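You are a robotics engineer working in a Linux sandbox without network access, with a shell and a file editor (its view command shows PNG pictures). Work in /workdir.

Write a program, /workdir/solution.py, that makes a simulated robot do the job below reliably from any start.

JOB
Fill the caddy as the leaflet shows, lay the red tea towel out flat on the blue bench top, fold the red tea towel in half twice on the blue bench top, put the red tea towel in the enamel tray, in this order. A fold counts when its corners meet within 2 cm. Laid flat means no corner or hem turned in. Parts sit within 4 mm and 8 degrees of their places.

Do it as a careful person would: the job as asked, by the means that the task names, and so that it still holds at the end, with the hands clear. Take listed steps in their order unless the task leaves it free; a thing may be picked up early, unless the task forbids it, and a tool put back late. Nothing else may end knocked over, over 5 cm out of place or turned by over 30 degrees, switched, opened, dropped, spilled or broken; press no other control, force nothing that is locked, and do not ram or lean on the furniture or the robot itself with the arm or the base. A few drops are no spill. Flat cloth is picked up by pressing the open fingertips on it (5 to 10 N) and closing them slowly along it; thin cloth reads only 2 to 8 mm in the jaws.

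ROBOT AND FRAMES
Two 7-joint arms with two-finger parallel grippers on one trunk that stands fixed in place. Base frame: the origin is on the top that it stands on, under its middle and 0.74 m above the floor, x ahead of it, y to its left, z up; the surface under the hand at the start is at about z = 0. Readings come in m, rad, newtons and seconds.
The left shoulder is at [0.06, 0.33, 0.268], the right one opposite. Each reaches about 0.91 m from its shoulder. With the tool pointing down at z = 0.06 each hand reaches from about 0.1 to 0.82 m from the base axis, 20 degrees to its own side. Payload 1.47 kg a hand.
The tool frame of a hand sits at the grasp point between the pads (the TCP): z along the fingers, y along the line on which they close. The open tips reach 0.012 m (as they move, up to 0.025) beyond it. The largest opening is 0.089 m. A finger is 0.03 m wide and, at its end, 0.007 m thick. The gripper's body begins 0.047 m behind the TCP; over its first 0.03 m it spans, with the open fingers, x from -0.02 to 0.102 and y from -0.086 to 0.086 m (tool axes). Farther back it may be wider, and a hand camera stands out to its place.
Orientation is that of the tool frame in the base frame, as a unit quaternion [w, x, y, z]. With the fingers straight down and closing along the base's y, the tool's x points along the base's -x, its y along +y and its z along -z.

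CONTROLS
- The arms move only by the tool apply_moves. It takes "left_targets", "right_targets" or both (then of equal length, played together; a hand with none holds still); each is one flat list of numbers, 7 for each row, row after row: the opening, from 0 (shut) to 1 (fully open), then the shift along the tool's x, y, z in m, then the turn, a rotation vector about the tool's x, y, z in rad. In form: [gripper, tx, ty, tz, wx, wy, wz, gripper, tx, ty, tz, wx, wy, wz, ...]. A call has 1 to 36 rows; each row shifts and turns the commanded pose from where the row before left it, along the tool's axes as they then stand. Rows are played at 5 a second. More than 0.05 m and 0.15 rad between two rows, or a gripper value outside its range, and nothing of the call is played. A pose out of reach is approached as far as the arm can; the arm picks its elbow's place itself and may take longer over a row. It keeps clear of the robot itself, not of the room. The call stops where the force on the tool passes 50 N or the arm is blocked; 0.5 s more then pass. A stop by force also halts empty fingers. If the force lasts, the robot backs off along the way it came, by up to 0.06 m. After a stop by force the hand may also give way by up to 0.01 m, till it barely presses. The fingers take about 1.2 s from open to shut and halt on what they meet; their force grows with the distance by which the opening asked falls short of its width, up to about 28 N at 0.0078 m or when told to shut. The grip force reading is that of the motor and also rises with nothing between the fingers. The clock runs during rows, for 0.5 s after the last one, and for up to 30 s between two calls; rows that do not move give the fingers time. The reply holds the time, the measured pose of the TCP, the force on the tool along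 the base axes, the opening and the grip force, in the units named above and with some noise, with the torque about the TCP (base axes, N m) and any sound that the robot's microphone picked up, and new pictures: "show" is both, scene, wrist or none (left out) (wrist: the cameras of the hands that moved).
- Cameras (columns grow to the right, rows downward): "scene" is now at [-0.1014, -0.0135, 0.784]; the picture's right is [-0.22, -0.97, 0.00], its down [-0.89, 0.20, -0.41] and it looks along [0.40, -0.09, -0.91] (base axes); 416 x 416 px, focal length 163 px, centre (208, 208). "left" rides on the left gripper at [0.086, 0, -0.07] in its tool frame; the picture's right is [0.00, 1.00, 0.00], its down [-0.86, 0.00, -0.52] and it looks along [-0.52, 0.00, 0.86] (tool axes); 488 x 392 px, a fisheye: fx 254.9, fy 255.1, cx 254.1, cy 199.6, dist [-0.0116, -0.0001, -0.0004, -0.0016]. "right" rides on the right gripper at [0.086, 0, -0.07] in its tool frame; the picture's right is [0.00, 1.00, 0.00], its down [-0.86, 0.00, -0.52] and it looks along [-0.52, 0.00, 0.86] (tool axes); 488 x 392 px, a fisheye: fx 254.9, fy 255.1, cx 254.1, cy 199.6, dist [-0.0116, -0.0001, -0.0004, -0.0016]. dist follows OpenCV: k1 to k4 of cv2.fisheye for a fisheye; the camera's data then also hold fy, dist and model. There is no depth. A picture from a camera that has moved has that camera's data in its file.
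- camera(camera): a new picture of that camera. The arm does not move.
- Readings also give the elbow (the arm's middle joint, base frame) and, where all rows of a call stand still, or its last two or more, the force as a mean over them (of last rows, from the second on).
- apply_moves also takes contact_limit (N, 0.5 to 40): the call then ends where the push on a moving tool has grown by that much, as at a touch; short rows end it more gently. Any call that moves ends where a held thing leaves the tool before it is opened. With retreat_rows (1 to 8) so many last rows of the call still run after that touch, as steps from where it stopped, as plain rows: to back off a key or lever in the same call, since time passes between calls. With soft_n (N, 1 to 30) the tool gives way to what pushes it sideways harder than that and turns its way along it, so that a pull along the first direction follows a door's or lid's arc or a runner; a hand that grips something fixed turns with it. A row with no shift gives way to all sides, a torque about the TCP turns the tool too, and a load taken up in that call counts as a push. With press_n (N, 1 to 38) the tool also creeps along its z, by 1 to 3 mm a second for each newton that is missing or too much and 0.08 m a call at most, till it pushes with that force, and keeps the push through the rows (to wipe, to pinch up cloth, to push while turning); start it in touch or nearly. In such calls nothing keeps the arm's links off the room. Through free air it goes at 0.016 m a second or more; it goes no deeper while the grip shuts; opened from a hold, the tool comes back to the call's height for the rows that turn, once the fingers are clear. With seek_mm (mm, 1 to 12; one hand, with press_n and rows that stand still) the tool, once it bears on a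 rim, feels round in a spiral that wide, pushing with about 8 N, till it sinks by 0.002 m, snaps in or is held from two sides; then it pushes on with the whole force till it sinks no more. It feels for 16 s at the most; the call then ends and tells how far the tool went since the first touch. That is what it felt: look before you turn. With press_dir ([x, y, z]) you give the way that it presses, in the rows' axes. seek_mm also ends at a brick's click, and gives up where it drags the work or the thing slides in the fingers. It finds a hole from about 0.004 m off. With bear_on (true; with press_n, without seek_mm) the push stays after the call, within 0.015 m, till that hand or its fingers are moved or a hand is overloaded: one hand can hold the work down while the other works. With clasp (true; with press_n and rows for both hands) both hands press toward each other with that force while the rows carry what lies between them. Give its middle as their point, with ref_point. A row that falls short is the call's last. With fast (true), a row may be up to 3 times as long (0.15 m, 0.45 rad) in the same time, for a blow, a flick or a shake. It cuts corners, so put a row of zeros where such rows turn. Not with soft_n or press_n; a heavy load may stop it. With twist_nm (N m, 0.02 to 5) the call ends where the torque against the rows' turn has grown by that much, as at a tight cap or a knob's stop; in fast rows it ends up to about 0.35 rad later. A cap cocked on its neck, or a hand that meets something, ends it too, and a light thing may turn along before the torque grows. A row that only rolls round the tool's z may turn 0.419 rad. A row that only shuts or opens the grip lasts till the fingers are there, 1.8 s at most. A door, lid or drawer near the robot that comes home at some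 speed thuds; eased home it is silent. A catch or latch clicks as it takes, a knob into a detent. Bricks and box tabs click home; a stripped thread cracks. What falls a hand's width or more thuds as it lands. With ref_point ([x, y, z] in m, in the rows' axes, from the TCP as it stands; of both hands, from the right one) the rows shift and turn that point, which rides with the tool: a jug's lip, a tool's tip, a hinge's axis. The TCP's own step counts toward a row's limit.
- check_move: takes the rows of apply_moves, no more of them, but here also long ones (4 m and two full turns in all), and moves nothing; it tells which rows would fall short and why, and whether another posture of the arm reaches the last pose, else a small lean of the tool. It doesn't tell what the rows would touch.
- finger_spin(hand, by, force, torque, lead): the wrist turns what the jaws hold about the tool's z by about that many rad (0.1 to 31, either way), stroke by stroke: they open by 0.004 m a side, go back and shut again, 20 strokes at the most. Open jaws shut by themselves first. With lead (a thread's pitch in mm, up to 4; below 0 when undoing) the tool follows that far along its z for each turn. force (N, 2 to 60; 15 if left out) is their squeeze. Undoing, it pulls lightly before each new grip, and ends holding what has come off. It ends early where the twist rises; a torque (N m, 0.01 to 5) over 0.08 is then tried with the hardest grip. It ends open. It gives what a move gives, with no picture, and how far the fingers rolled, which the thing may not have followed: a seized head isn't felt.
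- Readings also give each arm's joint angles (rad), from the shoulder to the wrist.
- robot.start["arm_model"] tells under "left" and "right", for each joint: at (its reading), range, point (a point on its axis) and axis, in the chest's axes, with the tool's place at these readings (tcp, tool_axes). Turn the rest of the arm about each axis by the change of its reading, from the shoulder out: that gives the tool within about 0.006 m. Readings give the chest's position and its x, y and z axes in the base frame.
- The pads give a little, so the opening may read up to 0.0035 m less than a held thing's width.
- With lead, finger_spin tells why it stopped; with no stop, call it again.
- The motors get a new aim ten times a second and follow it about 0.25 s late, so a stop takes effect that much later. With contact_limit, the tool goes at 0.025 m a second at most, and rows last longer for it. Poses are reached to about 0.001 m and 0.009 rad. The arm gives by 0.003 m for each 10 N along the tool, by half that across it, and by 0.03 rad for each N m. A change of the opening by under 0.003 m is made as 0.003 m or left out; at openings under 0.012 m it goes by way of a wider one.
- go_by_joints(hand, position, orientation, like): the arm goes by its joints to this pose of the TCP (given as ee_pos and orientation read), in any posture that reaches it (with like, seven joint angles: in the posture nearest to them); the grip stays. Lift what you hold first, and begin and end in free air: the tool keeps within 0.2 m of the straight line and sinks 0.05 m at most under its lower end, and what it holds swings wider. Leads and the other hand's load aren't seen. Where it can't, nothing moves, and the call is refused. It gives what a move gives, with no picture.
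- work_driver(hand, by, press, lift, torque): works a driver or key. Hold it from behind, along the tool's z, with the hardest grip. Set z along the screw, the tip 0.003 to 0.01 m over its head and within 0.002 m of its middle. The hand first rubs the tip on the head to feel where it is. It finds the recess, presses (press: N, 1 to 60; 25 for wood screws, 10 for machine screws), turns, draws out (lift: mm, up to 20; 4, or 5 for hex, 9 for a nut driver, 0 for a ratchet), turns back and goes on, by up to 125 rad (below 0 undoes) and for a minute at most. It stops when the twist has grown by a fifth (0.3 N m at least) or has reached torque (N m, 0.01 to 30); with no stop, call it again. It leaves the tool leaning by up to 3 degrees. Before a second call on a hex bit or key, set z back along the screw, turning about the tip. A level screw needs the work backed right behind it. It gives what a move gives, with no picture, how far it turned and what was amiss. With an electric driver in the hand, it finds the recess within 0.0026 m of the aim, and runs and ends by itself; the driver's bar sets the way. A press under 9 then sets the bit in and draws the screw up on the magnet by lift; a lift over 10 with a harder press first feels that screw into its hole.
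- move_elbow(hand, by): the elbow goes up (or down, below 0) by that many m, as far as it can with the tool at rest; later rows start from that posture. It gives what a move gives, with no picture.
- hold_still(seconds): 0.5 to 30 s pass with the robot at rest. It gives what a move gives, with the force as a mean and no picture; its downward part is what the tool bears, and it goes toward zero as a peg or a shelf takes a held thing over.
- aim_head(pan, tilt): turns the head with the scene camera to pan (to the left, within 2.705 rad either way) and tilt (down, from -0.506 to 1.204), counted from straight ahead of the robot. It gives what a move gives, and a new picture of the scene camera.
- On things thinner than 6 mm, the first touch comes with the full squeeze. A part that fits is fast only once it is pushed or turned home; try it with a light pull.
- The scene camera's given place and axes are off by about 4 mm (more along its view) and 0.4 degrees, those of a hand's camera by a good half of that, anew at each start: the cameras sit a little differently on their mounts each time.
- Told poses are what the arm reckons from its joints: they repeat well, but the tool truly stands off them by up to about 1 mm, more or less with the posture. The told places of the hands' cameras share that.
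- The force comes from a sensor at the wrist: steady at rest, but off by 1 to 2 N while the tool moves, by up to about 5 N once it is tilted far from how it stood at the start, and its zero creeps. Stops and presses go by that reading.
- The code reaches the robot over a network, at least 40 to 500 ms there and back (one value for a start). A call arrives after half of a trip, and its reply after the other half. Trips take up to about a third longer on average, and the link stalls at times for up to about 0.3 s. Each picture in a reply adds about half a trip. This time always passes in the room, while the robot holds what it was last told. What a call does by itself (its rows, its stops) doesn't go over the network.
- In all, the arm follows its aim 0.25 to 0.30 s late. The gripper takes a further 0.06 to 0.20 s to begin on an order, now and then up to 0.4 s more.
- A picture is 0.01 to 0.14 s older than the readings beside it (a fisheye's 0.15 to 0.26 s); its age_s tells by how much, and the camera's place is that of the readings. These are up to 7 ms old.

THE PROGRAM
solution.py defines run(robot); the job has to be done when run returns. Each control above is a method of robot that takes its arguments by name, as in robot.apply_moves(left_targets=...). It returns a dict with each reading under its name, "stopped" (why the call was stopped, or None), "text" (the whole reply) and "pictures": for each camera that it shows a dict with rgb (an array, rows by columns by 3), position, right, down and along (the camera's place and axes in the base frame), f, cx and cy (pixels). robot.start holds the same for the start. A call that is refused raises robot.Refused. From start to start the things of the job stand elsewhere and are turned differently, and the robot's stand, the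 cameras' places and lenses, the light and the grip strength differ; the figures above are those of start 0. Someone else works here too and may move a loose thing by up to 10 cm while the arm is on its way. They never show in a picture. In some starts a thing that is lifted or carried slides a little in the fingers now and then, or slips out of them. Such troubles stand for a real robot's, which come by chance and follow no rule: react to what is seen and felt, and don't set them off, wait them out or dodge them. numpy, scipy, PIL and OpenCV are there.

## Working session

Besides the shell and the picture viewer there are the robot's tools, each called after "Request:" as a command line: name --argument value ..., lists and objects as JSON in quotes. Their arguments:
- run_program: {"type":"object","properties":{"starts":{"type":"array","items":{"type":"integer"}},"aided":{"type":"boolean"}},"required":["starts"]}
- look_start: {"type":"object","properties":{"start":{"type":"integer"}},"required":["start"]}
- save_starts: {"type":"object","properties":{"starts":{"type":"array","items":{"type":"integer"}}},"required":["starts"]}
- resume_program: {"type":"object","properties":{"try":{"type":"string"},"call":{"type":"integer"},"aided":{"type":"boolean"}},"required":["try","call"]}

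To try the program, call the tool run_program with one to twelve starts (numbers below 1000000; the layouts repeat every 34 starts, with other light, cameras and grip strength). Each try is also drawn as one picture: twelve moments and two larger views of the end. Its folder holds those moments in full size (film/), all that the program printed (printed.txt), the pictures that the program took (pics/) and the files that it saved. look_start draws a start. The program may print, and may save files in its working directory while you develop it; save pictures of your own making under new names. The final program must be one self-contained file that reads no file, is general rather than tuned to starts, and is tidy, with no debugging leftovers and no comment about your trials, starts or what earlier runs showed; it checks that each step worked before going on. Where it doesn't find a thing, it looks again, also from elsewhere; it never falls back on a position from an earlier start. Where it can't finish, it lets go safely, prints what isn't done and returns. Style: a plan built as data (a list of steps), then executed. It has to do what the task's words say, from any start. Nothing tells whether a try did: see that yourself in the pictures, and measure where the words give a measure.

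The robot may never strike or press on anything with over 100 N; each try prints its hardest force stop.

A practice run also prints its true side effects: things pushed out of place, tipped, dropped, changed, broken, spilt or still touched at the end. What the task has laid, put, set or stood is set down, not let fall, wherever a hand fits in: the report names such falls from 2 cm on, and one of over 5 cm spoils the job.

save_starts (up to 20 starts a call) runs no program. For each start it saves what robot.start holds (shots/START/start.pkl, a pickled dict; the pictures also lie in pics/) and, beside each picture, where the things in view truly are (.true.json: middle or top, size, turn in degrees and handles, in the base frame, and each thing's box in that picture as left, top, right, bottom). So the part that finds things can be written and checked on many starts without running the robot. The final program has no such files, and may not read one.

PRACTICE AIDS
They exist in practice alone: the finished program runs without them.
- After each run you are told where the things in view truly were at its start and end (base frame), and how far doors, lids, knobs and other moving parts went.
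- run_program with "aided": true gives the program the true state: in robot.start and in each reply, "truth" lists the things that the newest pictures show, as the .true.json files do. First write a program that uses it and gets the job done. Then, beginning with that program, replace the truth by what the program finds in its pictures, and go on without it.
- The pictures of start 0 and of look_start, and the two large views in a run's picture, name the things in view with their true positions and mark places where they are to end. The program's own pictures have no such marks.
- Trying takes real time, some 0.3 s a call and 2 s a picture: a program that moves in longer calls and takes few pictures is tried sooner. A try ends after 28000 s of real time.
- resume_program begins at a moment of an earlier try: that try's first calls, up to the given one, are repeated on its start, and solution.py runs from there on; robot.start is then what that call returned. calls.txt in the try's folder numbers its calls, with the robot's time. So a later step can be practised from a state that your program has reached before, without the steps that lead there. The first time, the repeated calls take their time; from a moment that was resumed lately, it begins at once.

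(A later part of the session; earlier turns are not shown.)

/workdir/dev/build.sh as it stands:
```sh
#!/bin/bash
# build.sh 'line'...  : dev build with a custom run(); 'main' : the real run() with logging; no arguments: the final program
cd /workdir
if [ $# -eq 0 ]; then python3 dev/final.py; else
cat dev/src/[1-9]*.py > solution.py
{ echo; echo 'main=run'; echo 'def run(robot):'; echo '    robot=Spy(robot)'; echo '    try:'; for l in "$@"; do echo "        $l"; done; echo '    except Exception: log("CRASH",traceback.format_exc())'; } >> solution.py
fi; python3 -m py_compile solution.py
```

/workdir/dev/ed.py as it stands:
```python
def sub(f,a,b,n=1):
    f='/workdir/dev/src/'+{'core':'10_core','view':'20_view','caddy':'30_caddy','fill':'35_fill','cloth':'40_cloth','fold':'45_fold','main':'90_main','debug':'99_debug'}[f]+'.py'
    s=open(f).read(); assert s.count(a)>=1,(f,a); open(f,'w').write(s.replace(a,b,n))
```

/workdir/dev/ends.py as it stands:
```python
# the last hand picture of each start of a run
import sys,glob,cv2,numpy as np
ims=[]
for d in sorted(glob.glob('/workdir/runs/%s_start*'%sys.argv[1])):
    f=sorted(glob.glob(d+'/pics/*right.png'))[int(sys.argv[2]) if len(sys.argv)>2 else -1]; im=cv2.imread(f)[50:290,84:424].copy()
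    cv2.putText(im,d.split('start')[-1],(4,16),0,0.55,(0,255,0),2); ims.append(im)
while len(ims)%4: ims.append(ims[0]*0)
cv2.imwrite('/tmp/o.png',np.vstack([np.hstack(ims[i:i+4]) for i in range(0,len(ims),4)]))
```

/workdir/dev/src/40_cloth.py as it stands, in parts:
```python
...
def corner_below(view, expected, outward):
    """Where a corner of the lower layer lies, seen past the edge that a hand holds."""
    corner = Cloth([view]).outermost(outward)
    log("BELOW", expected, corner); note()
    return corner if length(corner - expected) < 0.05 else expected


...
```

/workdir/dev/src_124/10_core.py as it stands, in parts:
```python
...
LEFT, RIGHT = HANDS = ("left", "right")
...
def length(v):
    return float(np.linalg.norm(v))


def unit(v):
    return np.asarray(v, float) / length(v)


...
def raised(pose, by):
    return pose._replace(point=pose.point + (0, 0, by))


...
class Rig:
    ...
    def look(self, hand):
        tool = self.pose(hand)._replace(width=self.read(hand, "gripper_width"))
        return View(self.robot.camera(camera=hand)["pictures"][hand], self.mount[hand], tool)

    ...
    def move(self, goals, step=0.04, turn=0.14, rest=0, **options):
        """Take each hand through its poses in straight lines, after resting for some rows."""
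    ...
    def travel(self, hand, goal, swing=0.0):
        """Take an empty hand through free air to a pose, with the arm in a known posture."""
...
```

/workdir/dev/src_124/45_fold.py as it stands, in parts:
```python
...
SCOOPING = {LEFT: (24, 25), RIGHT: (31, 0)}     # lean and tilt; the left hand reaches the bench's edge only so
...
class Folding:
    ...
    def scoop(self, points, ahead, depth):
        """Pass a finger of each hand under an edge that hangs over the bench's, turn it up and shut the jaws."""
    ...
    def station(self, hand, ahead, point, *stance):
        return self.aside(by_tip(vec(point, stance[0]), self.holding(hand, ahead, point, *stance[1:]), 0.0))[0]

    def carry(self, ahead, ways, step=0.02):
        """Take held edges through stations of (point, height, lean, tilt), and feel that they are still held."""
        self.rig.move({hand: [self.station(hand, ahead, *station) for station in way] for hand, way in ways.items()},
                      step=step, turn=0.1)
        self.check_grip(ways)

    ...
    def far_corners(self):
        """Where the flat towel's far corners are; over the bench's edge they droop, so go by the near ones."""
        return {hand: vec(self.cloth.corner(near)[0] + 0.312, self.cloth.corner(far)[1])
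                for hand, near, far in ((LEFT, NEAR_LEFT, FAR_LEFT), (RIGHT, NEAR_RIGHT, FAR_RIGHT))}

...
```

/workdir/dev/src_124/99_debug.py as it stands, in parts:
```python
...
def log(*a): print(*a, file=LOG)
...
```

View /tmp/o.png

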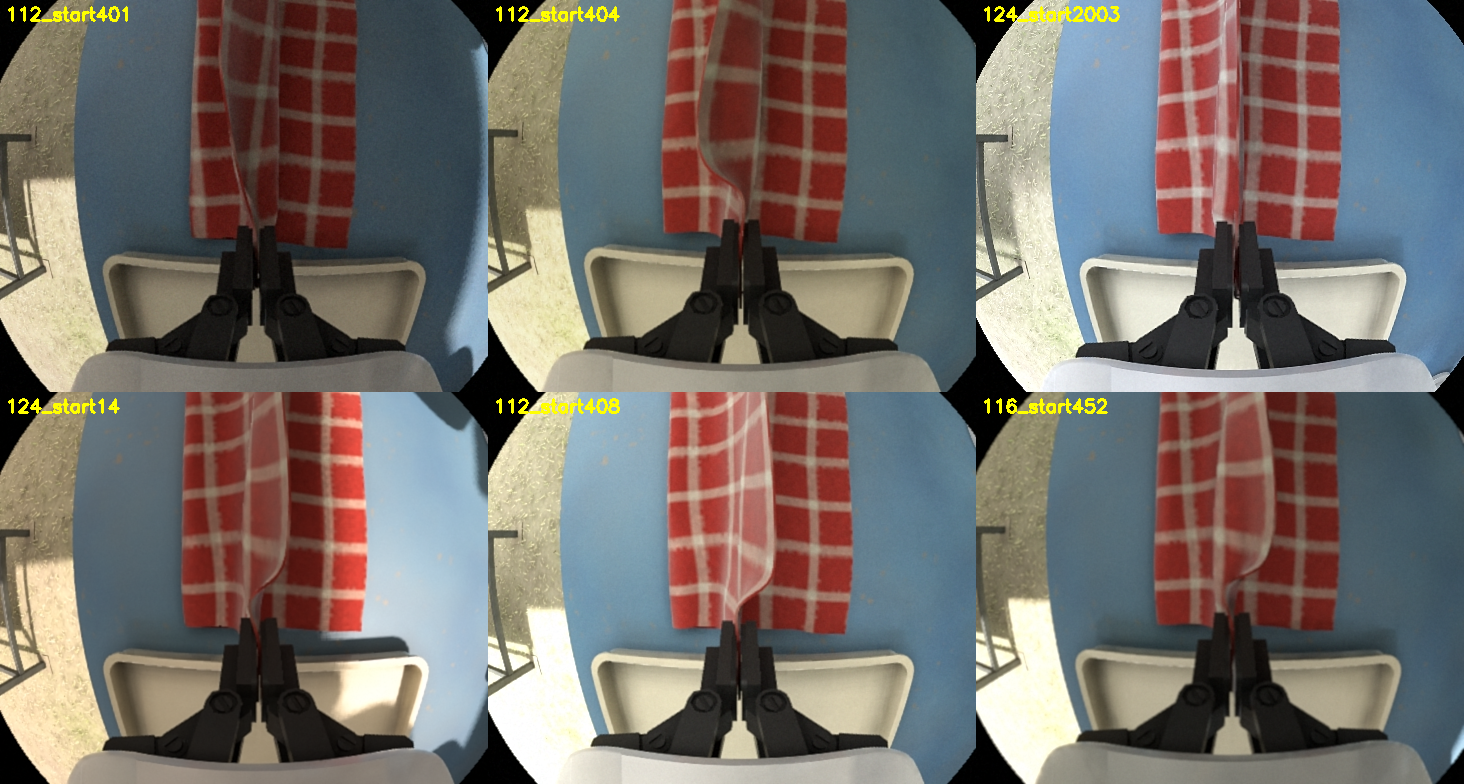

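```bash
cd /workdir/dev; python3 - <<'E'
from ed import sub
sub('fold','''        box, far = self.cloth.box, self.far_corners()
        near = {LEFT''','''        rig, box, far = self.rig, self.cloth.box, self.far_corners()
        near = {LEFT''')
sub('fold','''        tilt = {LEFT: 22, RIGHT: 18}

        def arc(hands, *stations):
            """Stations are (share of the way over, height, lean)."""
            ends = {hand: np.array([far[hand] - 0.021 * ahead, near[hand] + unrolled[hand]]) + inset[hand]
                    for hand in hands}
            self.carry(ahead, {hand: [((1 - share, share) @ ends[hand], z, lean,
                                       np.interp(share, (0, 0.24), (SCOOPING[hand][1], tilt[hand])))
                                      for share, z, lean in stations] for hand in hands})

        self.scoop(''','''        tilt, lookout, before = {LEFT: 22, RIGHT: 18}, (0.77, 0.093, -3), {}

        def on_way(hand, share, z, lean):
            """The station at a share of the way over."""
            ends = np.array([far[hand] - 0.021 * ahead, near[hand] + unrolled[hand]]) + inset[hand]
            return (1 - share, share) @ ends, z, lean, np.interp(share, (0, 0.24), (SCOOPING[hand][1], tilt[hand]))

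        def arc(hands, *stages):
            self.carry(ahead, {hand: [on_way(hand, *stage) for stage in stages] for hand in hands})

        def lower_corner(hand):
            return corner_below(rig.look(hand), near[hand], -ahead - 0.6 * unit(inset[hand]))

        for hand in HANDS:
            pose = self.station(hand, ahead, *on_way(hand, *lookout))
            rig.travel(hand, raised(pose, 0.04))
            rig.move({hand: [pose]})
            before[hand] = lower_corner(hand)
        self.scoop(''')
sub('fold','''            arc(HANDS, (0.01, 0.022, 20), (0.07, 0.044, 15), (0.24, 0.08, 8),
                (0.47, 0.118, 0), (0.58, 0.122, 0), (0.77, 0.093, -3))
        except Failed:
            if any(map(self.rig.holds, HANDS)):
                arc(list(filter(self.rig.holds, HANDS)), (0.45, 0.09, 0), (0.2, 0.06, 0), (0.08, 0.025, 0))
            raise
        for hand in HANDS:
            corner = corner_below(self.rig.look(hand), near[hand], -ahead - 0.6 * unit(inset[hand]))
            dragged = corner - near[hand]
            excess = np.clip(dragged @ ahead - 0.007, 0, 0.007)     # cloth that the shutting jaws have drawn in
            near[hand] = (corner if length(dragged) > 0.012 else near[hand]) + 2 * excess * ahead
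''','''            arc(HANDS, (0.01, 0.022, 20), (0.07, 0.044, 15), (0.24, 0.08, 8),
                (0.47, 0.118, 0), (0.58, 0.122, 0), lookout)
        except Failed:
            if any(map(rig.holds, HANDS)):
                arc(list(filter(rig.holds, HANDS)), (0.45, 0.09, 0), (0.2, 0.06, 0), (0.08, 0.025, 0))
            raise
        for hand in HANDS:      # jaws that have dragged the lower corner along hold that much more cloth, too
            dragged = lower_corner(hand) - before[hand]
            log("DRAG", hand, 1000 * dragged)
            dragged *= np.clip((length(dragged) - 0.006) / 0.004, 0, 1)
            near[hand] = near[hand] + dragged + np.clip(dragged @ ahead, 0, 0.012) * ahead
''')
E
cd ..; dev/build.sh 'main(robot)'; timeout 500 python3 dev/mock.py 2>&1 | tail -40
```

```text
1 ok [ 0.412 -0.246] {} {'turn_s8': ('right', 0, -0.07)}
5 ok [ 0.412 -0.255] {} {'turn_s8': ('right', 0, -0.07)}
6 ok [ 0.412 -0.205] {} {'turn_s8': ('right', 0, -0.07)}
8 ok [ 0.412 -0.254] {} {'turn_s8': ('right', 0, -0.07)}
11 ok [ 0.412 -0.255] {} {'turn_s8': ('right', 0, -0.07)}
16 ok [ 0.412 -0.205] {} {'turn_s8': ('right', 0, -0.07)}
23 ok [ 0.362 -0.255] {} {'turn_s8': ('right', 0, -0.12)}
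31 ok [ 0.412 -0.205] {} {'turn_s8': ('right', 0, -0.07)}
33 ok [ 0.362 -0.248] {} {'turn_s8': ('right', 0, -0.12)}
```

Request:
run_program --starts '[17,449,212,2003,1062,401,404,476,477,478,479,480]' --aided true

```text
start 17: the program ran to its end; ended at 539 s after 270 calls; force stops 0; side effects: none; picture: runs/125_start17/film.png
truly, at the start (base frame, m): sauce caddy middle [0.491, -0.7, 0.017], turned 91.0 degrees; tomato sauce bottle middle [0.237, -0.473, 0.065], turned 1.0 degrees; mustard bottle middle [0.316, -0.602, 0.065], turned -119.0 degrees; relish bottle middle [0.221, -0.671, 0.065], turned 163.0 degrees; salt pot middle [0.287, -0.844, 0.035], turned 158.0 degrees; pepper pot middle [0.347, -0.791, 0.035], turned -107.0 degrees; herb pot middle [0.311, -0.69, 0.035], turned 20.0 degrees; red tea towel middle [0.389, -0.313, 0.003], its own corners [[0.463, -0.278, 0.002], [0.221, -0.096, 0.004], [0.375, -0.337, 0.002], [0.552, -0.53, 0.004]], 72% lying open; blue bench top top [0.24, -0.3, 0.0], turned 90.0 degrees; towel tray top [0.395, 0.045, 0.004], turned 90.0 degrees; enamel tray middle [0.395, 0.045, 0.015], turned 90.0 degrees; leaflet middle [0.033, -0.635, 0.133], turned 82.0 degrees
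truly, at the end (base frame, m): sauce caddy middle [0.494, -0.698, 0.017], turned 91.0 degrees; herb pot middle [0.526, -0.634, 0.043], turned 21.0 degrees; red tea towel middle [0.402, 0.046, 0.008], its own corners [[0.514, 0.12, 0.007], [0.516, 0.109, 0.005], [0.504, 0.123, 0.01], [0.514, 0.118, 0.009]], 27% lying open; blue bench top top [0.24, -0.3, 0.0], turned 90.0 degrees; towel tray top [0.395, 0.045, 0.004], turned 90.0 degrees; enamel tray middle [0.395, 0.045, 0.015], turned 90.0 degrees
The caddy is filled, and the towel lies folded in the tray.

start 449: the program ran to its end; ended at 559 s after 278 calls; force stops 0; side effects: none; picture: runs/125_start449/film.png
truly, at the start (base frame, m): sauce caddy middle [0.444, -0.643, 0.017], turned 94.0 degrees; tomato sauce bottle middle [0.12, -0.469, 0.065], turned 68.0 degrees; mustard bottle middle [0.255, -0.62, 0.065], turned 156.0 degrees; relish bottle middle [0.319, -0.547, 0.065], turned -94.0 degrees; salt pot middle [0.245, -0.727, 0.035], turned -84.0 degrees; pepper pot middle [0.35, -0.807, 0.035], turned -82.0 degrees; herb pot middle [0.281, -0.791, 0.035], turned -73.0 degrees; red tea towel middle [0.333, -0.303, 0.003], its own corners [[0.404, -0.261, 0.002], [0.143, -0.106, 0.004], [0.321, -0.329, 0.002], [0.518, -0.502, 0.004]], 72% lying open; blue bench top top [0.19, -0.3, 0.0], turned 90.0 degrees; towel tray top [0.345, 0.045, 0.004], turned 90.0 degrees; leaflet middle [0.001, -0.74, 0.133], turned 83.0 degrees; enamel tray middle [0.345, 0.045, 0.015], turned 90.0 degrees
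truly, at the end (base frame, m): sauce caddy middle [0.445, -0.643, 0.017], turned 93.0 degrees; tomato sauce bottle middle [0.418, -0.709, 0.073], turned 70.0 degrees; mustard bottle middle [0.416, -0.646, 0.073], turned 159.0 degrees; relish bottle middle [0.413, -0.583, 0.073], turned -92.0 degrees; salt pot middle [0.48, -0.706, 0.043], turned -80.0 degrees; pepper pot middle [0.477, -0.64, 0.043], turned -78.0 degrees; herb pot middle [0.475, -0.577, 0.043], turned -69.0 degrees; red tea towel middle [0.354, 0.048, 0.009], its own corners [[0.469, 0.108, 0.006], [0.461, 0.115, 0.005], [0.467, 0.122, 0.009], [0.47, 0.118, 0.008]], 27% lying open; blue bench top top [0.19, -0.3, 0.0], turned 90.0 degrees; towel tray top [0.345, 0.045, 0.004], turned 90.0 degrees; enamel tray middle [0.345, 0.045, 0.015], turned 90.0 degrees
The caddy is filled, and the towel lies folded in the tray.

start 212: the program ran to its end; ended at 525 s after 244 calls; force stops 0; side effects: none; picture: runs/125_start212/film.png
truly, at the start (base frame, m): sauce caddy middle [0.497, -0.597, 0.017], turned 80.0 degrees; tomato sauce bottle middle [0.313, -0.524, 0.065], turned 45.0 degrees; mustard bottle middle [0.506, -0.747, 0.065], turned 3.0 degrees; relish bottle middle [0.317, -0.663, 0.065], turned -166.0 degrees; salt pot middle [0.327, -0.446, 0.035], turned 15.0 degrees; pepper pot middle [0.317, -0.784, 0.035], turned 1.0 degrees; herb pot middle [0.346, -0.59, 0.035], turned 75.0 degrees; red tea towel middle [0.395, -0.236, 0.003], its own corners [[0.467, -0.195, 0.002], [0.21, -0.034, 0.004], [0.384, -0.262, 0.002], [0.576, -0.439, 0.004]], 72% lying open; blue bench top top [0.24, -0.25, 0.0], turned 90.0 degrees; towel tray top [0.395, 0.095, 0.004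], turned 90.0 degrees; leaflet middle [0.025, -0.635, 0.133], turned 94.0 degrees; enamel tray middle [0.395, 0.095, 0.015], turned 90.0 degrees
truly, at the end (base frame, m): sauce caddy middle [0.497, -0.597, 0.017], turned 80.0 degrees; relish bottle middle [0.478, -0.531, 0.073], turned -163.0 degrees; herb pot middle [0.54, -0.539, 0.043], turned 125.0 degrees; red tea towel middle [0.403, 0.095, 0.008], its own corners [[0.516, 0.17, 0.007], [0.517, 0.164, 0.005], [0.504, 0.169, 0.01], [0.511, 0.172, 0.007]], 28% lying open; blue bench top top [0.24, -0.25, 0.0], turned 90.0 degrees; towel tray top [0.395, 0.095, 0.004], turned 90.0 degrees; enamel tray middle [0.395, 0.095, 0.015], turned 90.0 degrees
The caddy is filled, and the towel lies folded in the tray.

start 2003: the program ran to its end; ended at 523 s after 274 calls; force stops 0; side effects: none; picture: runs/125_start2003/film.png
truly, at the start (base frame, m): sauce caddy middle [0.505, -0.561, 0.017], turned -89.0 degrees; tomato sauce bottle middle [0.211, -0.416, 0.065], turned 37.0 degrees; mustard bottle middle [0.316, -0.62, 0.065], turned 16.0 degrees; relish bottle middle [0.288, -0.76, 0.065], turned -115.0 degrees; salt pot middle [0.207, -0.592, 0.035], turned -42.0 degrees; pepper pot middle [0.348, -0.471, 0.035], turned -27.0 degrees; herb pot middle [0.432, -0.73, 0.035], turned 42.0 degrees; red tea towel middle [0.393, -0.234, 0.003], its own corners [[0.461, -0.189, 0.002], [0.194, -0.046, 0.004], [0.382, -0.26, 0.002], [0.587, -0.424, 0.004]], 72% lying open; blue bench top top [0.24, -0.2, 0.0], turned 90.0 degrees; towel tray top [0.395, 0.145, 0.004], turned 90.0 degrees; leaflet middle [0.04, -0.653, 0.133], turned 99.0 degrees; enamel tray middle [0.395, 0.145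, 0.015], turned 90.0 degrees
truly, at the end (base frame, m): sauce caddy middle [0.505, -0.561, 0.017], turned -89.0 degrees; red tea towel middle [0.406, 0.149, 0.008], its own corners [[0.519, 0.211, 0.006], [0.516, 0.216, 0.005], [0.514, 0.227, 0.009], [0.517, 0.224, 0.007]], 27% lying open; blue bench top top [0.24, -0.2, 0.0], turned 90.0 degrees; towel tray top [0.395, 0.145, 0.004], turned 90.0 degrees; enamel tray middle [0.395, 0.145, 0.015], turned 90.0 degrees
The caddy is filled, and the towel lies folded in the tray.

start 1062: the program ran to its end; ended at 480 s after 264 calls; force stops 0; side effects: none; picture: runs/125_start1062/film.png
truly, at the start (base frame, m): sauce caddy middle [0.496, -0.597, 0.017], turned 80.0 degrees; tomato sauce bottle middle [0.313, -0.524, 0.065], turned 45.0 degrees; mustard bottle middle [0.506, -0.748, 0.065], turned 3.0 degrees; relish bottle middle [0.317, -0.663, 0.065], turned -166.0 degrees; salt pot middle [0.327, -0.446, 0.035], turned 15.0 degrees; pepper pot middle [0.317, -0.784, 0.035], turned 1.0 degrees; herb pot middle [0.346, -0.59, 0.035], turned 75.0 degrees; red tea towel middle [0.395, -0.237, 0.003], its own corners [[0.467, -0.195, 0.002], [0.21, -0.035, 0.004], [0.384, -0.262, 0.002], [0.575, -0.44, 0.004]], 72% lying open; blue bench top top [0.24, -0.25, 0.0], turned 90.0 degrees; towel tray top [0.395, 0.095, 0.004], turned 90.0 degrees; enamel tray middle [0.395, 0.095, 0.015], turned 90.0 degrees; leaflet middle [0.025, -0.635, 0.133], turned 94.0 degrees
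truly, at the end (base frame, m): sauce caddy middle [0.499, -0.596, 0.017], turned 81.0 degrees; relish bottle middle [0.481, -0.529, 0.073], turned -161.0 degrees; herb pot middle [0.542, -0.537, 0.043], turned 35.0 degrees; red tea towel middle [0.409, 0.098, 0.008], its own corners [[0.521, 0.167, 0.006], [0.519, 0.171, 0.005], [0.513, 0.175, 0.009], [0.515, 0.178, 0.007]], 26% lying open; blue bench top top [0.24, -0.25, 0.0], turned 90.0 degrees; towel tray top [0.395, 0.095, 0.004], turned 90.0 degrees; enamel tray middle [0.395, 0.095, 0.015], turned 90.0 degrees
The caddy is filled, and the towel lies folded in the tray.

start 401: the program ran to its end; ended at 541 s after 272 calls; force stops 0; side effects: none; picture: runs/125_start401/film.png
truly, at the start (base frame, m): sauce caddy middle [0.499, -0.637, 0.017], turned 89.0 degrees; tomato sauce bottle middle [0.315, -0.773, 0.065], turned -156.0 degrees; mustard bottle middle [0.371, -0.523, 0.065], turned -89.0 degrees; relish bottle middle [0.264, -0.573, 0.065], turned 73.0 degrees; salt pot middle [0.392, -0.683, 0.035], turned -166.0 degrees; pepper pot middle [0.356, -0.585, 0.035], turned 9.0 degrees; herb pot middle [0.247, -0.7, 0.035], turned 15.0 degrees; red tea towel middle [0.315, -0.288, 0.003], its own corners [[0.385, -0.246, 0.002], [0.124, -0.091, 0.004], [0.304, -0.314, 0.002], [0.5, -0.487, 0.004]], 72% lying open; blue bench top top [0.24, -0.3, 0.0], turned 90.0 degrees; towel tray top [0.395, 0.045, 0.004], turned 90.0 degrees; leaflet middle [0.07, -0.643, 0.133], turned 102.0 degrees; enamel tray middle [0.395, 0.045, 0.015], turned 90.0 degrees
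truly, at the end (base frame, m): sauce caddy middle [0.499, -0.637, 0.017], turned 89.0 degrees; mustard bottle middle [0.467, -0.637, 0.073], turned -90.0 degrees; relish bottle middle [0.469, -0.573, 0.073], turned 71.0 degrees; herb pot middle [0.533, -0.575, 0.043], turned 14.0 degrees; red tea towel middle [0.4, 0.045, 0.009], its own corners [[0.504, 0.125, 0.006], [0.499, 0.126, 0.005], [0.509, 0.124, 0.01], [0.508, 0.127, 0.008]], 27% lying open; blue bench top top [0.24, -0.3, 0.0], turned 90.0 degrees; towel tray top [0.395, 0.045, 0.004], turned 90.0 degrees; enamel tray middle [0.395, 0.045, 0.015], turned 90.0 degrees
The caddy is filled, and the towel lies folded in the tray.

start 404: the program ran to its end; ended at 555 s after 273 calls; force stops 0; side effects: none; picture: runs/125_start404/film.png
truly, at the start (base frame, m): sauce caddy middle [0.513, -0.635, 0.017], turned 94.0 degrees; tomato sauce bottle middle [0.349, -0.543, 0.065], turned -131.0 degrees; mustard bottle middle [0.249, -0.613, 0.065], turned 166.0 degrees; relish bottle middle [0.284, -0.691, 0.065], turned -81.0 degrees; salt pot middle [0.432, -0.825, 0.035], turned 125.0 degrees; pepper pot middle [0.366, -0.624, 0.035], turned -82.0 degrees; herb pot middle [0.382, -0.702, 0.035], turned 155.0 degrees; red tea towel middle [0.377, -0.287, 0.003], its own corners [[0.45, -0.245, 0.002], [0.192, -0.085, 0.004], [0.365, -0.313, 0.002], [0.558, -0.49, 0.004]], 72% lying open; blue bench top top [0.24, -0.3, 0.0], turned 90.0 degrees; towel tray top [0.395, 0.045, 0.004], turned 90.0 degrees; leaflet middle [0.087, -0.652, 0.133], turned 91.0 degrees; enamel tray middle [0.395, 0.045, 0.015], turned 90.0 degrees
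truly, at the end (base frame, m): sauce caddy middle [0.513, -0.635, 0.017], turned 94.0 degrees; mustard bottle middle [0.482, -0.639, 0.073], turned 169.0 degrees; relish bottle middle [0.478, -0.575, 0.073], turned -77.0 degrees; herb pot middle [0.54, -0.569, 0.043], turned -153.0 degrees; red tea towel middle [0.398, 0.046, 0.008], its own corners [[0.506, 0.12, 0.006], [0.509, 0.108, 0.005], [0.504, 0.123, 0.009], [0.516, 0.121, 0.007]], 27% lying open; blue bench top top [0.24, -0.3, 0.0], turned 90.0 degrees; towel tray top [0.395, 0.045, 0.004], turned 90.0 degrees; enamel tray middle [0.395, 0.045, 0.015], turned 90.0 degrees
The caddy is filled, and the towel lies folded in the tray.

start 476: the program ran to its end; ended at 511 s after 274 calls; force stops 0; side effects: none; picture: runs/125_start476/film.png
truly, at the start (base frame, m): sauce caddy middle [0.497, -0.673, 0.017], turned 100.0 degrees; tomato sauce bottle middle [0.262, -0.492, 0.065], turned 70.0 degrees; mustard bottle middle [0.37, -0.643, 0.065], turned 105.0 degrees; relish bottle middle [0.398, -0.833, 0.065], turned -137.0 degrees; salt pot middle [0.256, -0.585, 0.035], turned 15.0 degrees; pepper pot middle [0.349, -0.561, 0.035], turned -8.0 degrees; herb pot middle [0.273, -0.718, 0.035], turned 79.0 degrees; red tea towel middle [0.312, -0.293, 0.003], its own corners [[0.386, -0.255, 0.002], [0.136, -0.082, 0.004], [0.299, -0.318, 0.002], [0.483, -0.503, 0.004]], 72% lying open; blue bench top top [0.24, -0.3, 0.0], turned 90.0 degrees; towel tray top [0.395, 0.045, 0.004], turned 90.0 degrees; leaflet middle [0.045, -0.658, 0.133], turned 81.0 degrees; enamel tray middle [0.395, 0.045, 0.015], turned 90.0 degrees
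truly, at the end (base frame, m): sauce caddy middle [0.497, -0.673, 0.017], turned 100.0 degrees; relish bottle middle [0.458, -0.616, 0.073], turned -141.0 degrees; herb pot middle [0.519, -0.606, 0.043], turned 74.0 degrees; red tea towel middle [0.403, 0.042, 0.009], its own corners [[0.518, 0.101, 0.006], [0.517, 0.104, 0.005], [0.518, 0.108, 0.009], [0.52, 0.106, 0.008]], 27% lying open; blue bench top top [0.24, -0.3, 0.0], turned 90.0 degrees; towel tray top [0.395, 0.045, 0.004], turned 90.0 degrees; enamel tray middle [0.395, 0.045, 0.015], turned 90.0 degrees
The caddy is filled, and the towel lies folded in the tray.

start 477: the program ran to its end; ended at 494 s after 271 calls; force stops 0; side effects: none; picture: runs/125_start477/film.png
truly, at the start (base frame, m): sauce caddy middle [0.516, -0.576, 0.017], turned 94.0 degrees; tomato sauce bottle middle [0.208, -0.483, 0.065], turned 100.0 degrees; mustard bottle middle [0.343, -0.675, 0.065], turned 5.0 degrees; relish bottle middle [0.303, -0.774, 0.065], turned 31.0 degrees; salt pot middle [0.482, -0.785, 0.035], turned 90.0 degrees; pepper pot middle [0.314, -0.477, 0.035], turned -26.0 degrees; herb pot middle [0.198, -0.575, 0.035], turned -124.0 degrees; red tea towel middle [0.416, -0.248, 0.003], its own corners [[0.489, -0.208, 0.002], [0.234, -0.043, 0.004], [0.405, -0.273, 0.002], [0.593, -0.454, 0.004]], 72% lying open; blue bench top top [0.24, -0.25, 0.0], turned 90.0 degrees; towel tray top [0.395, 0.095, 0.004], turned 90.0 degrees; leaflet middle [0.038, -0.64, 0.133], turned 94.0 degrees; enamel tray middle [0.395, 0.095, 0.015], turned 90.0 degrees
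truly, at the end (base frame, m): sauce caddy middle [0.516, -0.576, 0.017], turned 94.0 degrees; relish bottle middle [0.482, -0.516, 0.073], turned 35.0 degrees; herb pot middle [0.543, -0.511, 0.043], turned -120.0 degrees; red tea towel middle [0.402, 0.095, 0.008], its own corners [[0.512, 0.167, 0.006], [0.507, 0.169, 0.005], [0.513, 0.165, 0.01], [0.517, 0.167, 0.008]], 27% lying open; blue bench top top [0.24, -0.25, 0.0], turned 90.0 degrees; towel tray top [0.395, 0.095, 0.004], turned 90.0 degrees; enamel tray middle [0.395, 0.095, 0.015], turned 90.0 degrees
The caddy is filled, and the towel lies folded in the tray.

start 478: the program ran to its end; ended at 499 s after 265 calls; force stops 0; side effects: none; picture: runs/125_start478/film.png
truly, at the start (base frame, m): sauce caddy middle [0.48, -0.634, 0.017], turned 99.0 degrees; tomato sauce bottle middle [0.223, -0.537, 0.065], turned 164.0 degrees; mustard bottle middle [0.32, -0.835, 0.065], turned 127.0 degrees; relish bottle middle [0.25, -0.711, 0.065], turned 68.0 degrees; salt pot middle [0.521, -0.788, 0.035], turned -81.0 degrees; pepper pot middle [0.414, -0.846, 0.035], turned 29.0 degrees; herb pot middle [0.307, -0.634, 0.035], turned -90.0 degrees; red tea towel middle [0.318, -0.291, 0.003], its own corners [[0.39, -0.25, 0.002], [0.133, -0.088, 0.004], [0.306, -0.316, 0.002], [0.498, -0.494, 0.004]], 72% lying open; blue bench top top [0.24, -0.3, 0.0], turned 90.0 degrees; towel tray top [0.395, 0.045, 0.004], turned 90.0 degrees; leaflet middle [0.069, -0.622, 0.133], turned 87.0 degrees; enamel tray middle [0.395, 0.045, 0.015], turned 90.0 degrees
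truly, at the end (base frame, m): sauce caddy middle [0.48, -0.634, 0.017], turned 99.0 degrees; relish bottle middle [0.442, -0.577, 0.073], turned 56.0 degrees; pepper pot middle [0.513, -0.629, 0.043], turned 23.0 degrees; herb pot middle [0.503, -0.566, 0.043], turned -95.0 degrees; red tea towel middle [0.402, 0.044, 0.008], its own corners [[0.517, 0.111, 0.007], [0.517, 0.112, 0.005], [0.513, 0.113, 0.01], [0.514, 0.112, 0.008]], 27% lying open; blue bench top top [0.24, -0.3, 0.0], turned 90.0 degrees; towel tray top [0.395, 0.045, 0.004], turned 90.0 degrees; enamel tray middle [0.395, 0.045, 0.015], turned 90.0 degrees
The caddy is filled, and the towel lies folded in the tray.

start 479: the program ran to its end; ended at 496 s after 267 calls; force stops 0; side effects: none; picture: runs/125_start479/film.png
truly, at the start (base frame, m): sauce caddy middle [0.506, -0.653, 0.017], turned 86.0 degrees; tomato sauce bottle middle [0.224, -0.671, 0.065], turned -95.0 degrees; mustard bottle middle [0.308, -0.792, 0.065], turned -123.0 degrees; relish bottle middle [0.15, -0.44, 0.065], turned -43.0 degrees; salt pot middle [0.212, -0.778, 0.035], turned -10.0 degrees; pepper pot middle [0.39, -0.646, 0.035], turned -39.0 degrees; herb pot middle [0.352, -0.578, 0.035], turned -52.0 degrees; red tea towel middle [0.331, -0.295, 0.003], its own corners [[0.404, -0.256, 0.002], [0.152, -0.087, 0.004], [0.318, -0.319, 0.002], [0.505, -0.503, 0.004]], 72% lying open; blue bench top top [0.24, -0.3, 0.0], turned 90.0 degrees; towel tray top [0.395, 0.045, 0.004], turned 90.0 degrees; leaflet middle [0.017, -0.722, 0.133], turned 94.0 degrees; enamel tray middle [0.395, 0.045, 0.015], turned 90.0 degrees
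truly, at the end (base frame, m): sauce caddy middle [0.506, -0.653, 0.017], turned 86.0 degrees; relish bottle middle [0.481, -0.588, 0.073], turned -63.0 degrees; herb pot middle [0.543, -0.592, 0.043], turned -87.0 degrees; red tea towel middle [0.404, 0.046, 0.009], its own corners [[0.516, 0.105, 0.006], [0.516, 0.109, 0.005], [0.52, 0.111, 0.01], [0.522, 0.11, 0.008]], 26% lying open; blue bench top top [0.24, -0.3, 0.0], turned 90.0 degrees; towel tray top [0.395, 0.045, 0.004], turned 90.0 degrees; enamel tray middle [0.395, 0.045, 0.015], turned 90.0 degrees
The caddy is filled, and the towel lies folded in the tray.

start 480: the program ran to its end; ended at 526 s after 265 calls; force stops 0; side effects: none; picture: runs/125_start480/film.png
truly, at the start (base frame, m): sauce caddy middle [0.49, -0.675, 0.017], turned 83.0 degrees; tomato sauce bottle middle [0.267, -0.471, 0.065], turned -164.0 degrees; mustard bottle middle [0.29, -0.551, 0.065], turned 171.0 degrees; relish bottle middle [0.268, -0.711, 0.065], turned 119.0 degrees; salt pot middle [0.262, -0.634, 0.035], turned 145.0 degrees; pepper pot middle [0.365, -0.527, 0.035], turned -10.0 degrees; herb pot middle [0.315, -0.822, 0.035], turned -14.0 degrees; red tea towel middle [0.401, -0.303, 0.003], its own corners [[0.476, -0.266, 0.002], [0.228, -0.09, 0.004], [0.388, -0.327, 0.002], [0.569, -0.516, 0.004]], 72% lying open; blue bench top top [0.24, -0.3, 0.0], turned 90.0 degrees; towel tray top [0.395, 0.045, 0.004], turned 90.0 degrees; leaflet middle [0.038, -0.659, 0.133], turned 95.0 degrees; enamel tray middle [0.395, 0.045, 0.015], turned 90.0 degrees
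truly, at the end (base frame, m): sauce caddy middle [0.49, -0.675, 0.017], turned 83.0 degrees; relish bottle middle [0.468, -0.608, 0.073], turned 112.0 degrees; herb pot middle [0.531, -0.616, 0.043], turned -20.0 degrees; red tea towel middle [0.403, 0.046, 0.008], its own corners [[0.519, 0.104, 0.006], [0.516, 0.107, 0.005], [0.519, 0.114, 0.009], [0.521, 0.112, 0.007]], 27% lying open; blue bench top top [0.24, -0.3, 0.0], turned 90.0 degrees; towel tray top [0.395, 0.045, 0.004], turned 90.0 degrees; enamel tray middle [0.395, 0.045, 0.015], turned 90.0 degrees
The caddy is filled, and the towel lies folded in the tray.
```

```bash
cd /workdir; python3 dev/sum.py 125; python3 dev/gaps.py 125; for d in runs/125_start*; do echo $d $(grep DRAG $d/log.txt); done; python3 dev/f1.py 125; python3 dev/ends.py 125
```

```text
17 | flat 1.0/0.012 n2 | short [-1 2] | f1 [-9 -4 3] [2 -4 2] | out 02,-02 | f2 15 | end 19 top 0.027 rim ['-0.0213'] g 0.0038
212 | flat 1.0/0.017 n1 | short [-2 -1] | f1 [-5 -1 1] [-3 -2 2] | out 02,02 | f2 13 | end 14 top 0.023 rim ['-0.0230'] g 0.0043
401 | flat 0.99/0.005 n1 | short [-1 -1] | f1 [2 3 1] [-1 3 1] | out -04,00,02,-00 | f2 11 | end 11 top 0.035 rim ['-0.0171'] g 0.004
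404 | flat 1.0/0.006 n2 | short [0 1] | f1 [-11 -6 1] [-2 -3 2] | out -05,02,-03 | f2 13 | end 16 top 0.024 rim ['-0.0223'] g 0.0039
449 | flat 1.0/0.011 n2 | short [-1 1] | f1 [7 3 2] [1 2 2] | out -03,06,-01 | f2 13 | end 14 top 0.03 rim ['-0.0137'] g 0.0041
476 | flat 0.99/0.009 n2 | short [-2 -2] | f1 [2 0 2] [-1 4 2] | out -00,06,01 | f2 5 | end 7 top 0.03 rim ['-0.0172'] g 0.0041
477 | flat 1.0/0.005 n2 | short [0 -1] | f1 [3 4 2] [-6 1 1] | out -04,00 | f2 11 | end 10 top 0.026 rim ['-0.0192'] g 0.0042
478 | flat 1.0/0.005 n1 | short [-1 0] | f1 [2 0 2] [0 1 2] | out -05,00,03 | f2 7 | end 6 top 0.035 rim ['-0.0205'] g 0.0041
479 | flat 1.0/0.008 n2 | short [-1 -1] | f1 [6 1 3] [-1 3 2] | out -01,03 | f2 8 | end 8 top 0.038 rim ['-0.0135'] g 0.004
480 | flat 1.0/0.008 n2 | short [1 3] | f1 [4 0 2] [0 0 2] | out 01,06,01 | f2 8 | end 10 top 0.033 rim ['-0.0150'] g 0.0039
1062 | flat 1.0/0.004 n2 | short [0 1] | f1 [4 1 1] [-5 1 1] | out 00,03 | f2 10 | end 12 top 0.026 rim ['-0.0151'] g 0.004
2003 | flat 1.0/0.01 n2 | short [-2 0] | f1 [4 1 2] [1 2 2] | out -02,05,02 | f2 14 | end 17 top 0.03 rim ['-0.0162'] g 0.0044
12 [ 8. 12. 15. 17. 18. 19.] 0
125:17    L17 g19/19 | land L  21, -5 z42 R  28, -8 z37 | f1 L  -9, -4 R   2, -4 | see   0, -4 moved -13,-10 | 3-0  -3,  4 2-1  10,-10 | f2 15 end 19
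125:2003  L31 g21/21 | land L  28, -2 z38 R  26,  0 z38 | f1 L   4,  1 R   1,  2 | see   4,  0 moved   0,  0 | 3-0  -1,-10 2-1   1,-10 | f2 14 end 17
125:404   L30 g21/21 | land L  21,-10 z44 R  23, -8 z37 | f1 L -11, -6 R  -2, -3 | see   1, -2 moved -12, -4 | 3-0 -12,  1 2-1   5,-11 | f2 13 end 16
125:212   L8  g2/2 | land L  25,  1 z39 R  20, -8 z37 | f1 L  -5, -1 R  -3, -2 | see   4,  0 moved -10, -8 | 3-0   4,  0 2-1  12, -3 | f2 13 end 14
125:449   L7  g19/19 | land L  29, -2 z38 R  27, -1 z37 | f1 L   7,  3 R   1,  2 | see   2,  3 moved   0,  0 | 3-0  -4, -9 2-1  -2, -5 | f2 13 end 14
125:1062  L8  g2/2 | land L  26, -1 z36 R  21, -2 z38 | f1 L   4,  1 R  -5,  1 | see   2,  4 moved   0,  0 | 3-0  -3,-10 2-1  -2, -3 | f2 10 end 12
125:401   L27 g2/2 | land L  27,  2 z37 R  24,  0 z39 | f1 L   2,  3 R  -1,  3 | see   0,  4 moved  -8, -5 | 3-0  -4,  0 2-1  -8,  6 | f2 11 end 11
125:477   L1  g19/19 | land L  27,  0 z40 R  21, -4 z42 | f1 L   3,  4 R  -6,  1 | see  -2,  4 moved   0,  0 | 3-0  -7,  0 2-1  -7,  7 | f2 11 end 10
125:480   L4  g21/21 | land L  28, -7 z40 R  23,  0 z39 | f1 L   4,  0 R   0,  0 | see   3,  4 moved   0,  0 | 3-0  -3, -7 2-1  -1, -5 | f2 8 end 10
125:479   L3  g21/21 | land L  28, -3 z39 R  25, -2 z35 | f1 L   6,  1 R  -1,  3 | see   2, -1 moved  -2, -2 | 3-0  -7, -4 2-1  -4, -1 | f2 8 end 8
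125:476   L0  g19/19 | land L  28, -4 z37 R  24,  1 z36 | f1 L   2,  0 R  -1,  4 | see   2,  0 moved   0,  0 | 3-0  -4, -3 2-1  -2, -2 | f2 5 end 7
125:478   L2  g2/2 | land L  27, -2 z37 R  26, -4 z36 | f1 L   2,  0 R   0,  1 | see   4,  3 moved  -8, -8 | 3-0   1,  2 2-1   6,  1 | f2 7 end 6
125:401   L27 g2/2 | land L  27,  2 z37 R  24,  0 z39 | f1 L   2,  3 R  -1,  3 | see   0,  4 moved  -8, -5 | 3-0  -4,  0 2-1  -8,  6 | f2 11 end 11
125:477   L1  g19/19 | land L  27,  0 z40 R  21, -4 z42 | f1 L   3,  4 R  -6,  1 | see  -2,  4 moved   0,  0 | 3-0  -7,  0 2-1  -7,  7 | f2 11 end 10
125:480   L4  g21/21 | land L  28, -7 z40 R  23,  0 z39 | f1 L   4,  0 R   0,  0 | see   3,  4 moved   0,  0 | 3-0  -3, -7 2-1  -1, -5 | f2 8 end 10
125:479   L3  g21/21 | land L  28, -3 z39 R  25, -2 z35 | f1 L   6,  1 R  -1,  3 | see   2, -1 moved  -2, -2 | 3-0  -7, -4 2-1  -4, -1 | f2 8 end 8
125:476   L0  g19/19 | land L  28, -4 z37 R  24,  1 z36 | f1 L   2,  0 R  -1,  4 | see   2,  0 moved   0,  0 | 3-0  -4, -3 2-1  -2, -2 | f2 5 end 7
runs/125_start1062 DRAG left [ 2. -3.] DRAG right [ 5. -3.]
runs/125_start17 DRAG left [ 3. -2.] DRAG right [-2. 4.]
runs/125_start2003 DRAG left [ 2. -1.] DRAG right [ 5. -2.]
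runs/125_start212 DRAG left [ 2. -2.] DRAG right [ 4. -2.]
runs/125_start401 DRAG left [ 0. -1.] DRAG right [ 3. -1.]
runs/125_start404 DRAG left [7. 2.] DRAG right [3. 1.]
runs/125_start449 DRAG left [ 0. -2.] DRAG right [ 5. -2.]
runs/125_start476 DRAG left [ 2. -3.] DRAG right [ 5. -1.]
runs/125_start477 DRAG left [ 0. -2.] DRAG right [-1. 0.]
runs/125_start478 DRAG left [ 2. -1.] DRAG right [3. 0.]
runs/125_start479 DRAG left [ 0. -3.] DRAG right [ 6. -2.]
runs/125_start480 DRAG left [ 2. -3.] DRAG right [ 4. -4.]
hand 0 12  grip drag(2) experr(2) seenerr(2) up-aim(2) late(2) gap(2) scz scxy
 mean [  2.     2.17  -1.58   0.74  -0.42  -0.83  -0.5    2.59  -1.83   0.42  -0.83   0.75   0.17  33.33 -13.83  -7.  ]
 sd   [0.08 1.77 1.44 1.49 1.09 2.07 3.15 2.9  3.52 0.86 0.69 5.58 2.73 2.09 1.52 1.58]
 corr up-aim x [ 0.12 -0.59 -0.3   0.45 -0.83  0.39  0.36  1.    0.78 -0.68  0.4   0.93  0.73 -0.58 -0.23  0.37]
 corr up-aim y [-0.14 -0.65  0.18  0.08 -0.83  0.37  0.06  0.78  1.   -0.66  0.2   0.74  0.81 -0.43 -0.42  0.49]
   125:404 [  2.1   6.    1.   -2.    0.   -5.   -6.   -1.   -5.    2.    0.  -11.   -6.   38.  -15.  -10. ]
   125:17 [  1.9   5.   -1.   -0.1   1.8  -1.   -1.   -2.9  -7.8   1.   -1.   -9.   -4.   37.  -12.   -8. ]
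   125:449 [  1.9   1.   -2.    2.   -1.    1.    4.    6.    2.    0.    0.    7.    3.   32.  -15.   -7. ]
   125:212 [  2.    2.   -3.    0.8   0.8  -2.    1.   -1.8  -6.8   2.   -2.   -5.   -1.   33.  -13.   -7. ]
   125:479 [  2.1   2.   -3.    1.   -2.   -1.    1.    7.    0.    0.    0.    6.    1.   33.  -12.   -6. ]
   125:477 [  1.9   0.    0.   -1.1  -2.2   1.   -1.    4.1   5.2   0.   -1.    3.    4.   34.  -17.   -6. ]
   125:1062 [  2.   1.  -4.   1.   0.   0.   5.   4.  -4.   0.  -1.   4.   1.  32. -16.  -7.]
  d 125:404 [  2.1   6.    1.   -2.    0.   -5.   -6.   -1.   -5.    2.    0.  -11.   -6.   38.  -15.  -10. ]
  d 125:17 [  1.9   5.   -1.   -0.1   1.8  -1.   -1.   -2.9  -7.8   1.   -1.   -9.   -4.   37.  -12.   -8. ]
  d 125:478 [  2.   3.   0.   2.   0.   1.  -5.   3.  -1.   0.  -1.   2.   0.  32. -13.  -6.]
  d 125:480 [  2.1   3.   -2.    3.2  -0.8   1.    0.    3.8  -2.2   0.   -1.    4.    0.   34.  -14.  -10. ]
  d 125:2003 [  2.1   2.   -1.    2.2  -0.9  -5.   -4.    3.8  -0.1   0.   -1.    4.    1.   33.  -13.   -5. ]
hand 1 12  grip drag(2) experr(2) seenerr(2) up-aim(2) late(2) gap(2) scz scxy
 mean [  2.     2.75  -1.58  -1.73  -1.87  -3.     2.75   2.39   0.45  -0.83  -0.5   -1.25   0.67  34.   -15.67   6.58]
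 sd   [0.08 3.47 1.26 3.32 2.65 2.61 2.74 1.55 2.01 0.8  1.44 2.31 2.39 1.47 2.49 1.44]
 corr up-aim x [ 0.49  0.51 -0.31  0.52  0.34 -0.39  0.38  1.   -0.42  0.18  0.21  0.58  0.06 -0.76  0.56  0.06]
 corr up-aim y [-0.55 -0.17  0.19  0.05 -0.08  0.56 -0.19 -0.42  1.    0.24  0.39 -0.05  0.42  0.06 -0.13  0.15]
   125:17 [  1.9  -7.    0.   -7.9  -5.2   3.   -2.    1.9   0.2  -1.   -1.    2.   -4.   35.  -22.    4. ]
   125:477 [  1.9  -1.    0.   -6.9  -4.2   0.   -1.   -1.1   5.2  -1.    0.   -6.    1.   37.  -19.    7. ]
   125:476 [  1.9   6.   -3.    0.    0.   -4.    4.    4.    1.   -1.    0.   -1.    4.   33.  -13.    6. ]
   125:1062 [  2.   4.  -3.  -2.   0.  -5.   7.   1.  -2.   0.   0.  -5.   1.  36. -16.   7.]
   125:404 [  2.1   3.    0.   -4.   -1.   -6.    1.    4.   -2.   -1.    0.   -2.   -3.   34.  -16.    6. ]
   125:2003 [  2.1   4.   -2.    1.9  -0.8  -2.    3.    3.1   0.8   0.    0.    1.    2.   33.  -13.    7. ]
   125:401 [  2.    3.   -1.    0.1  -0.3  -2.    3.    0.9   1.3  -1.   -1.   -1.    3.   34.  -16.    8. ]
  d 125:476 [  1.9   6.   -3.    0.    0.   -4.    4.    4.    1.   -1.    0.   -1.    4.   33.  -13.    6. ]
  d 125:479 [  2.1   6.   -2.    1.    1.   -5.    3.    4.    0.    0.    0.   -1.    3.   32.  -15.    6. ]
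  d 125:449 [  1.9   5.   -3.    3.   -3.   -3.    5.    3.    3.    0.    1.    1.    2.   32.  -14.    7. ]
  d 125:480 [  2.1   5.   -2.   -0.1  -1.8  -3.    7.    4.1  -0.2  -1.    0.    0.    0.   34.  -14.   10. ]
  d 125:1062 [  2.   4.  -3.  -2.   0.  -5.   7.   1.  -2.   0.   0.  -5.   1.  36. -16.   7.]
```

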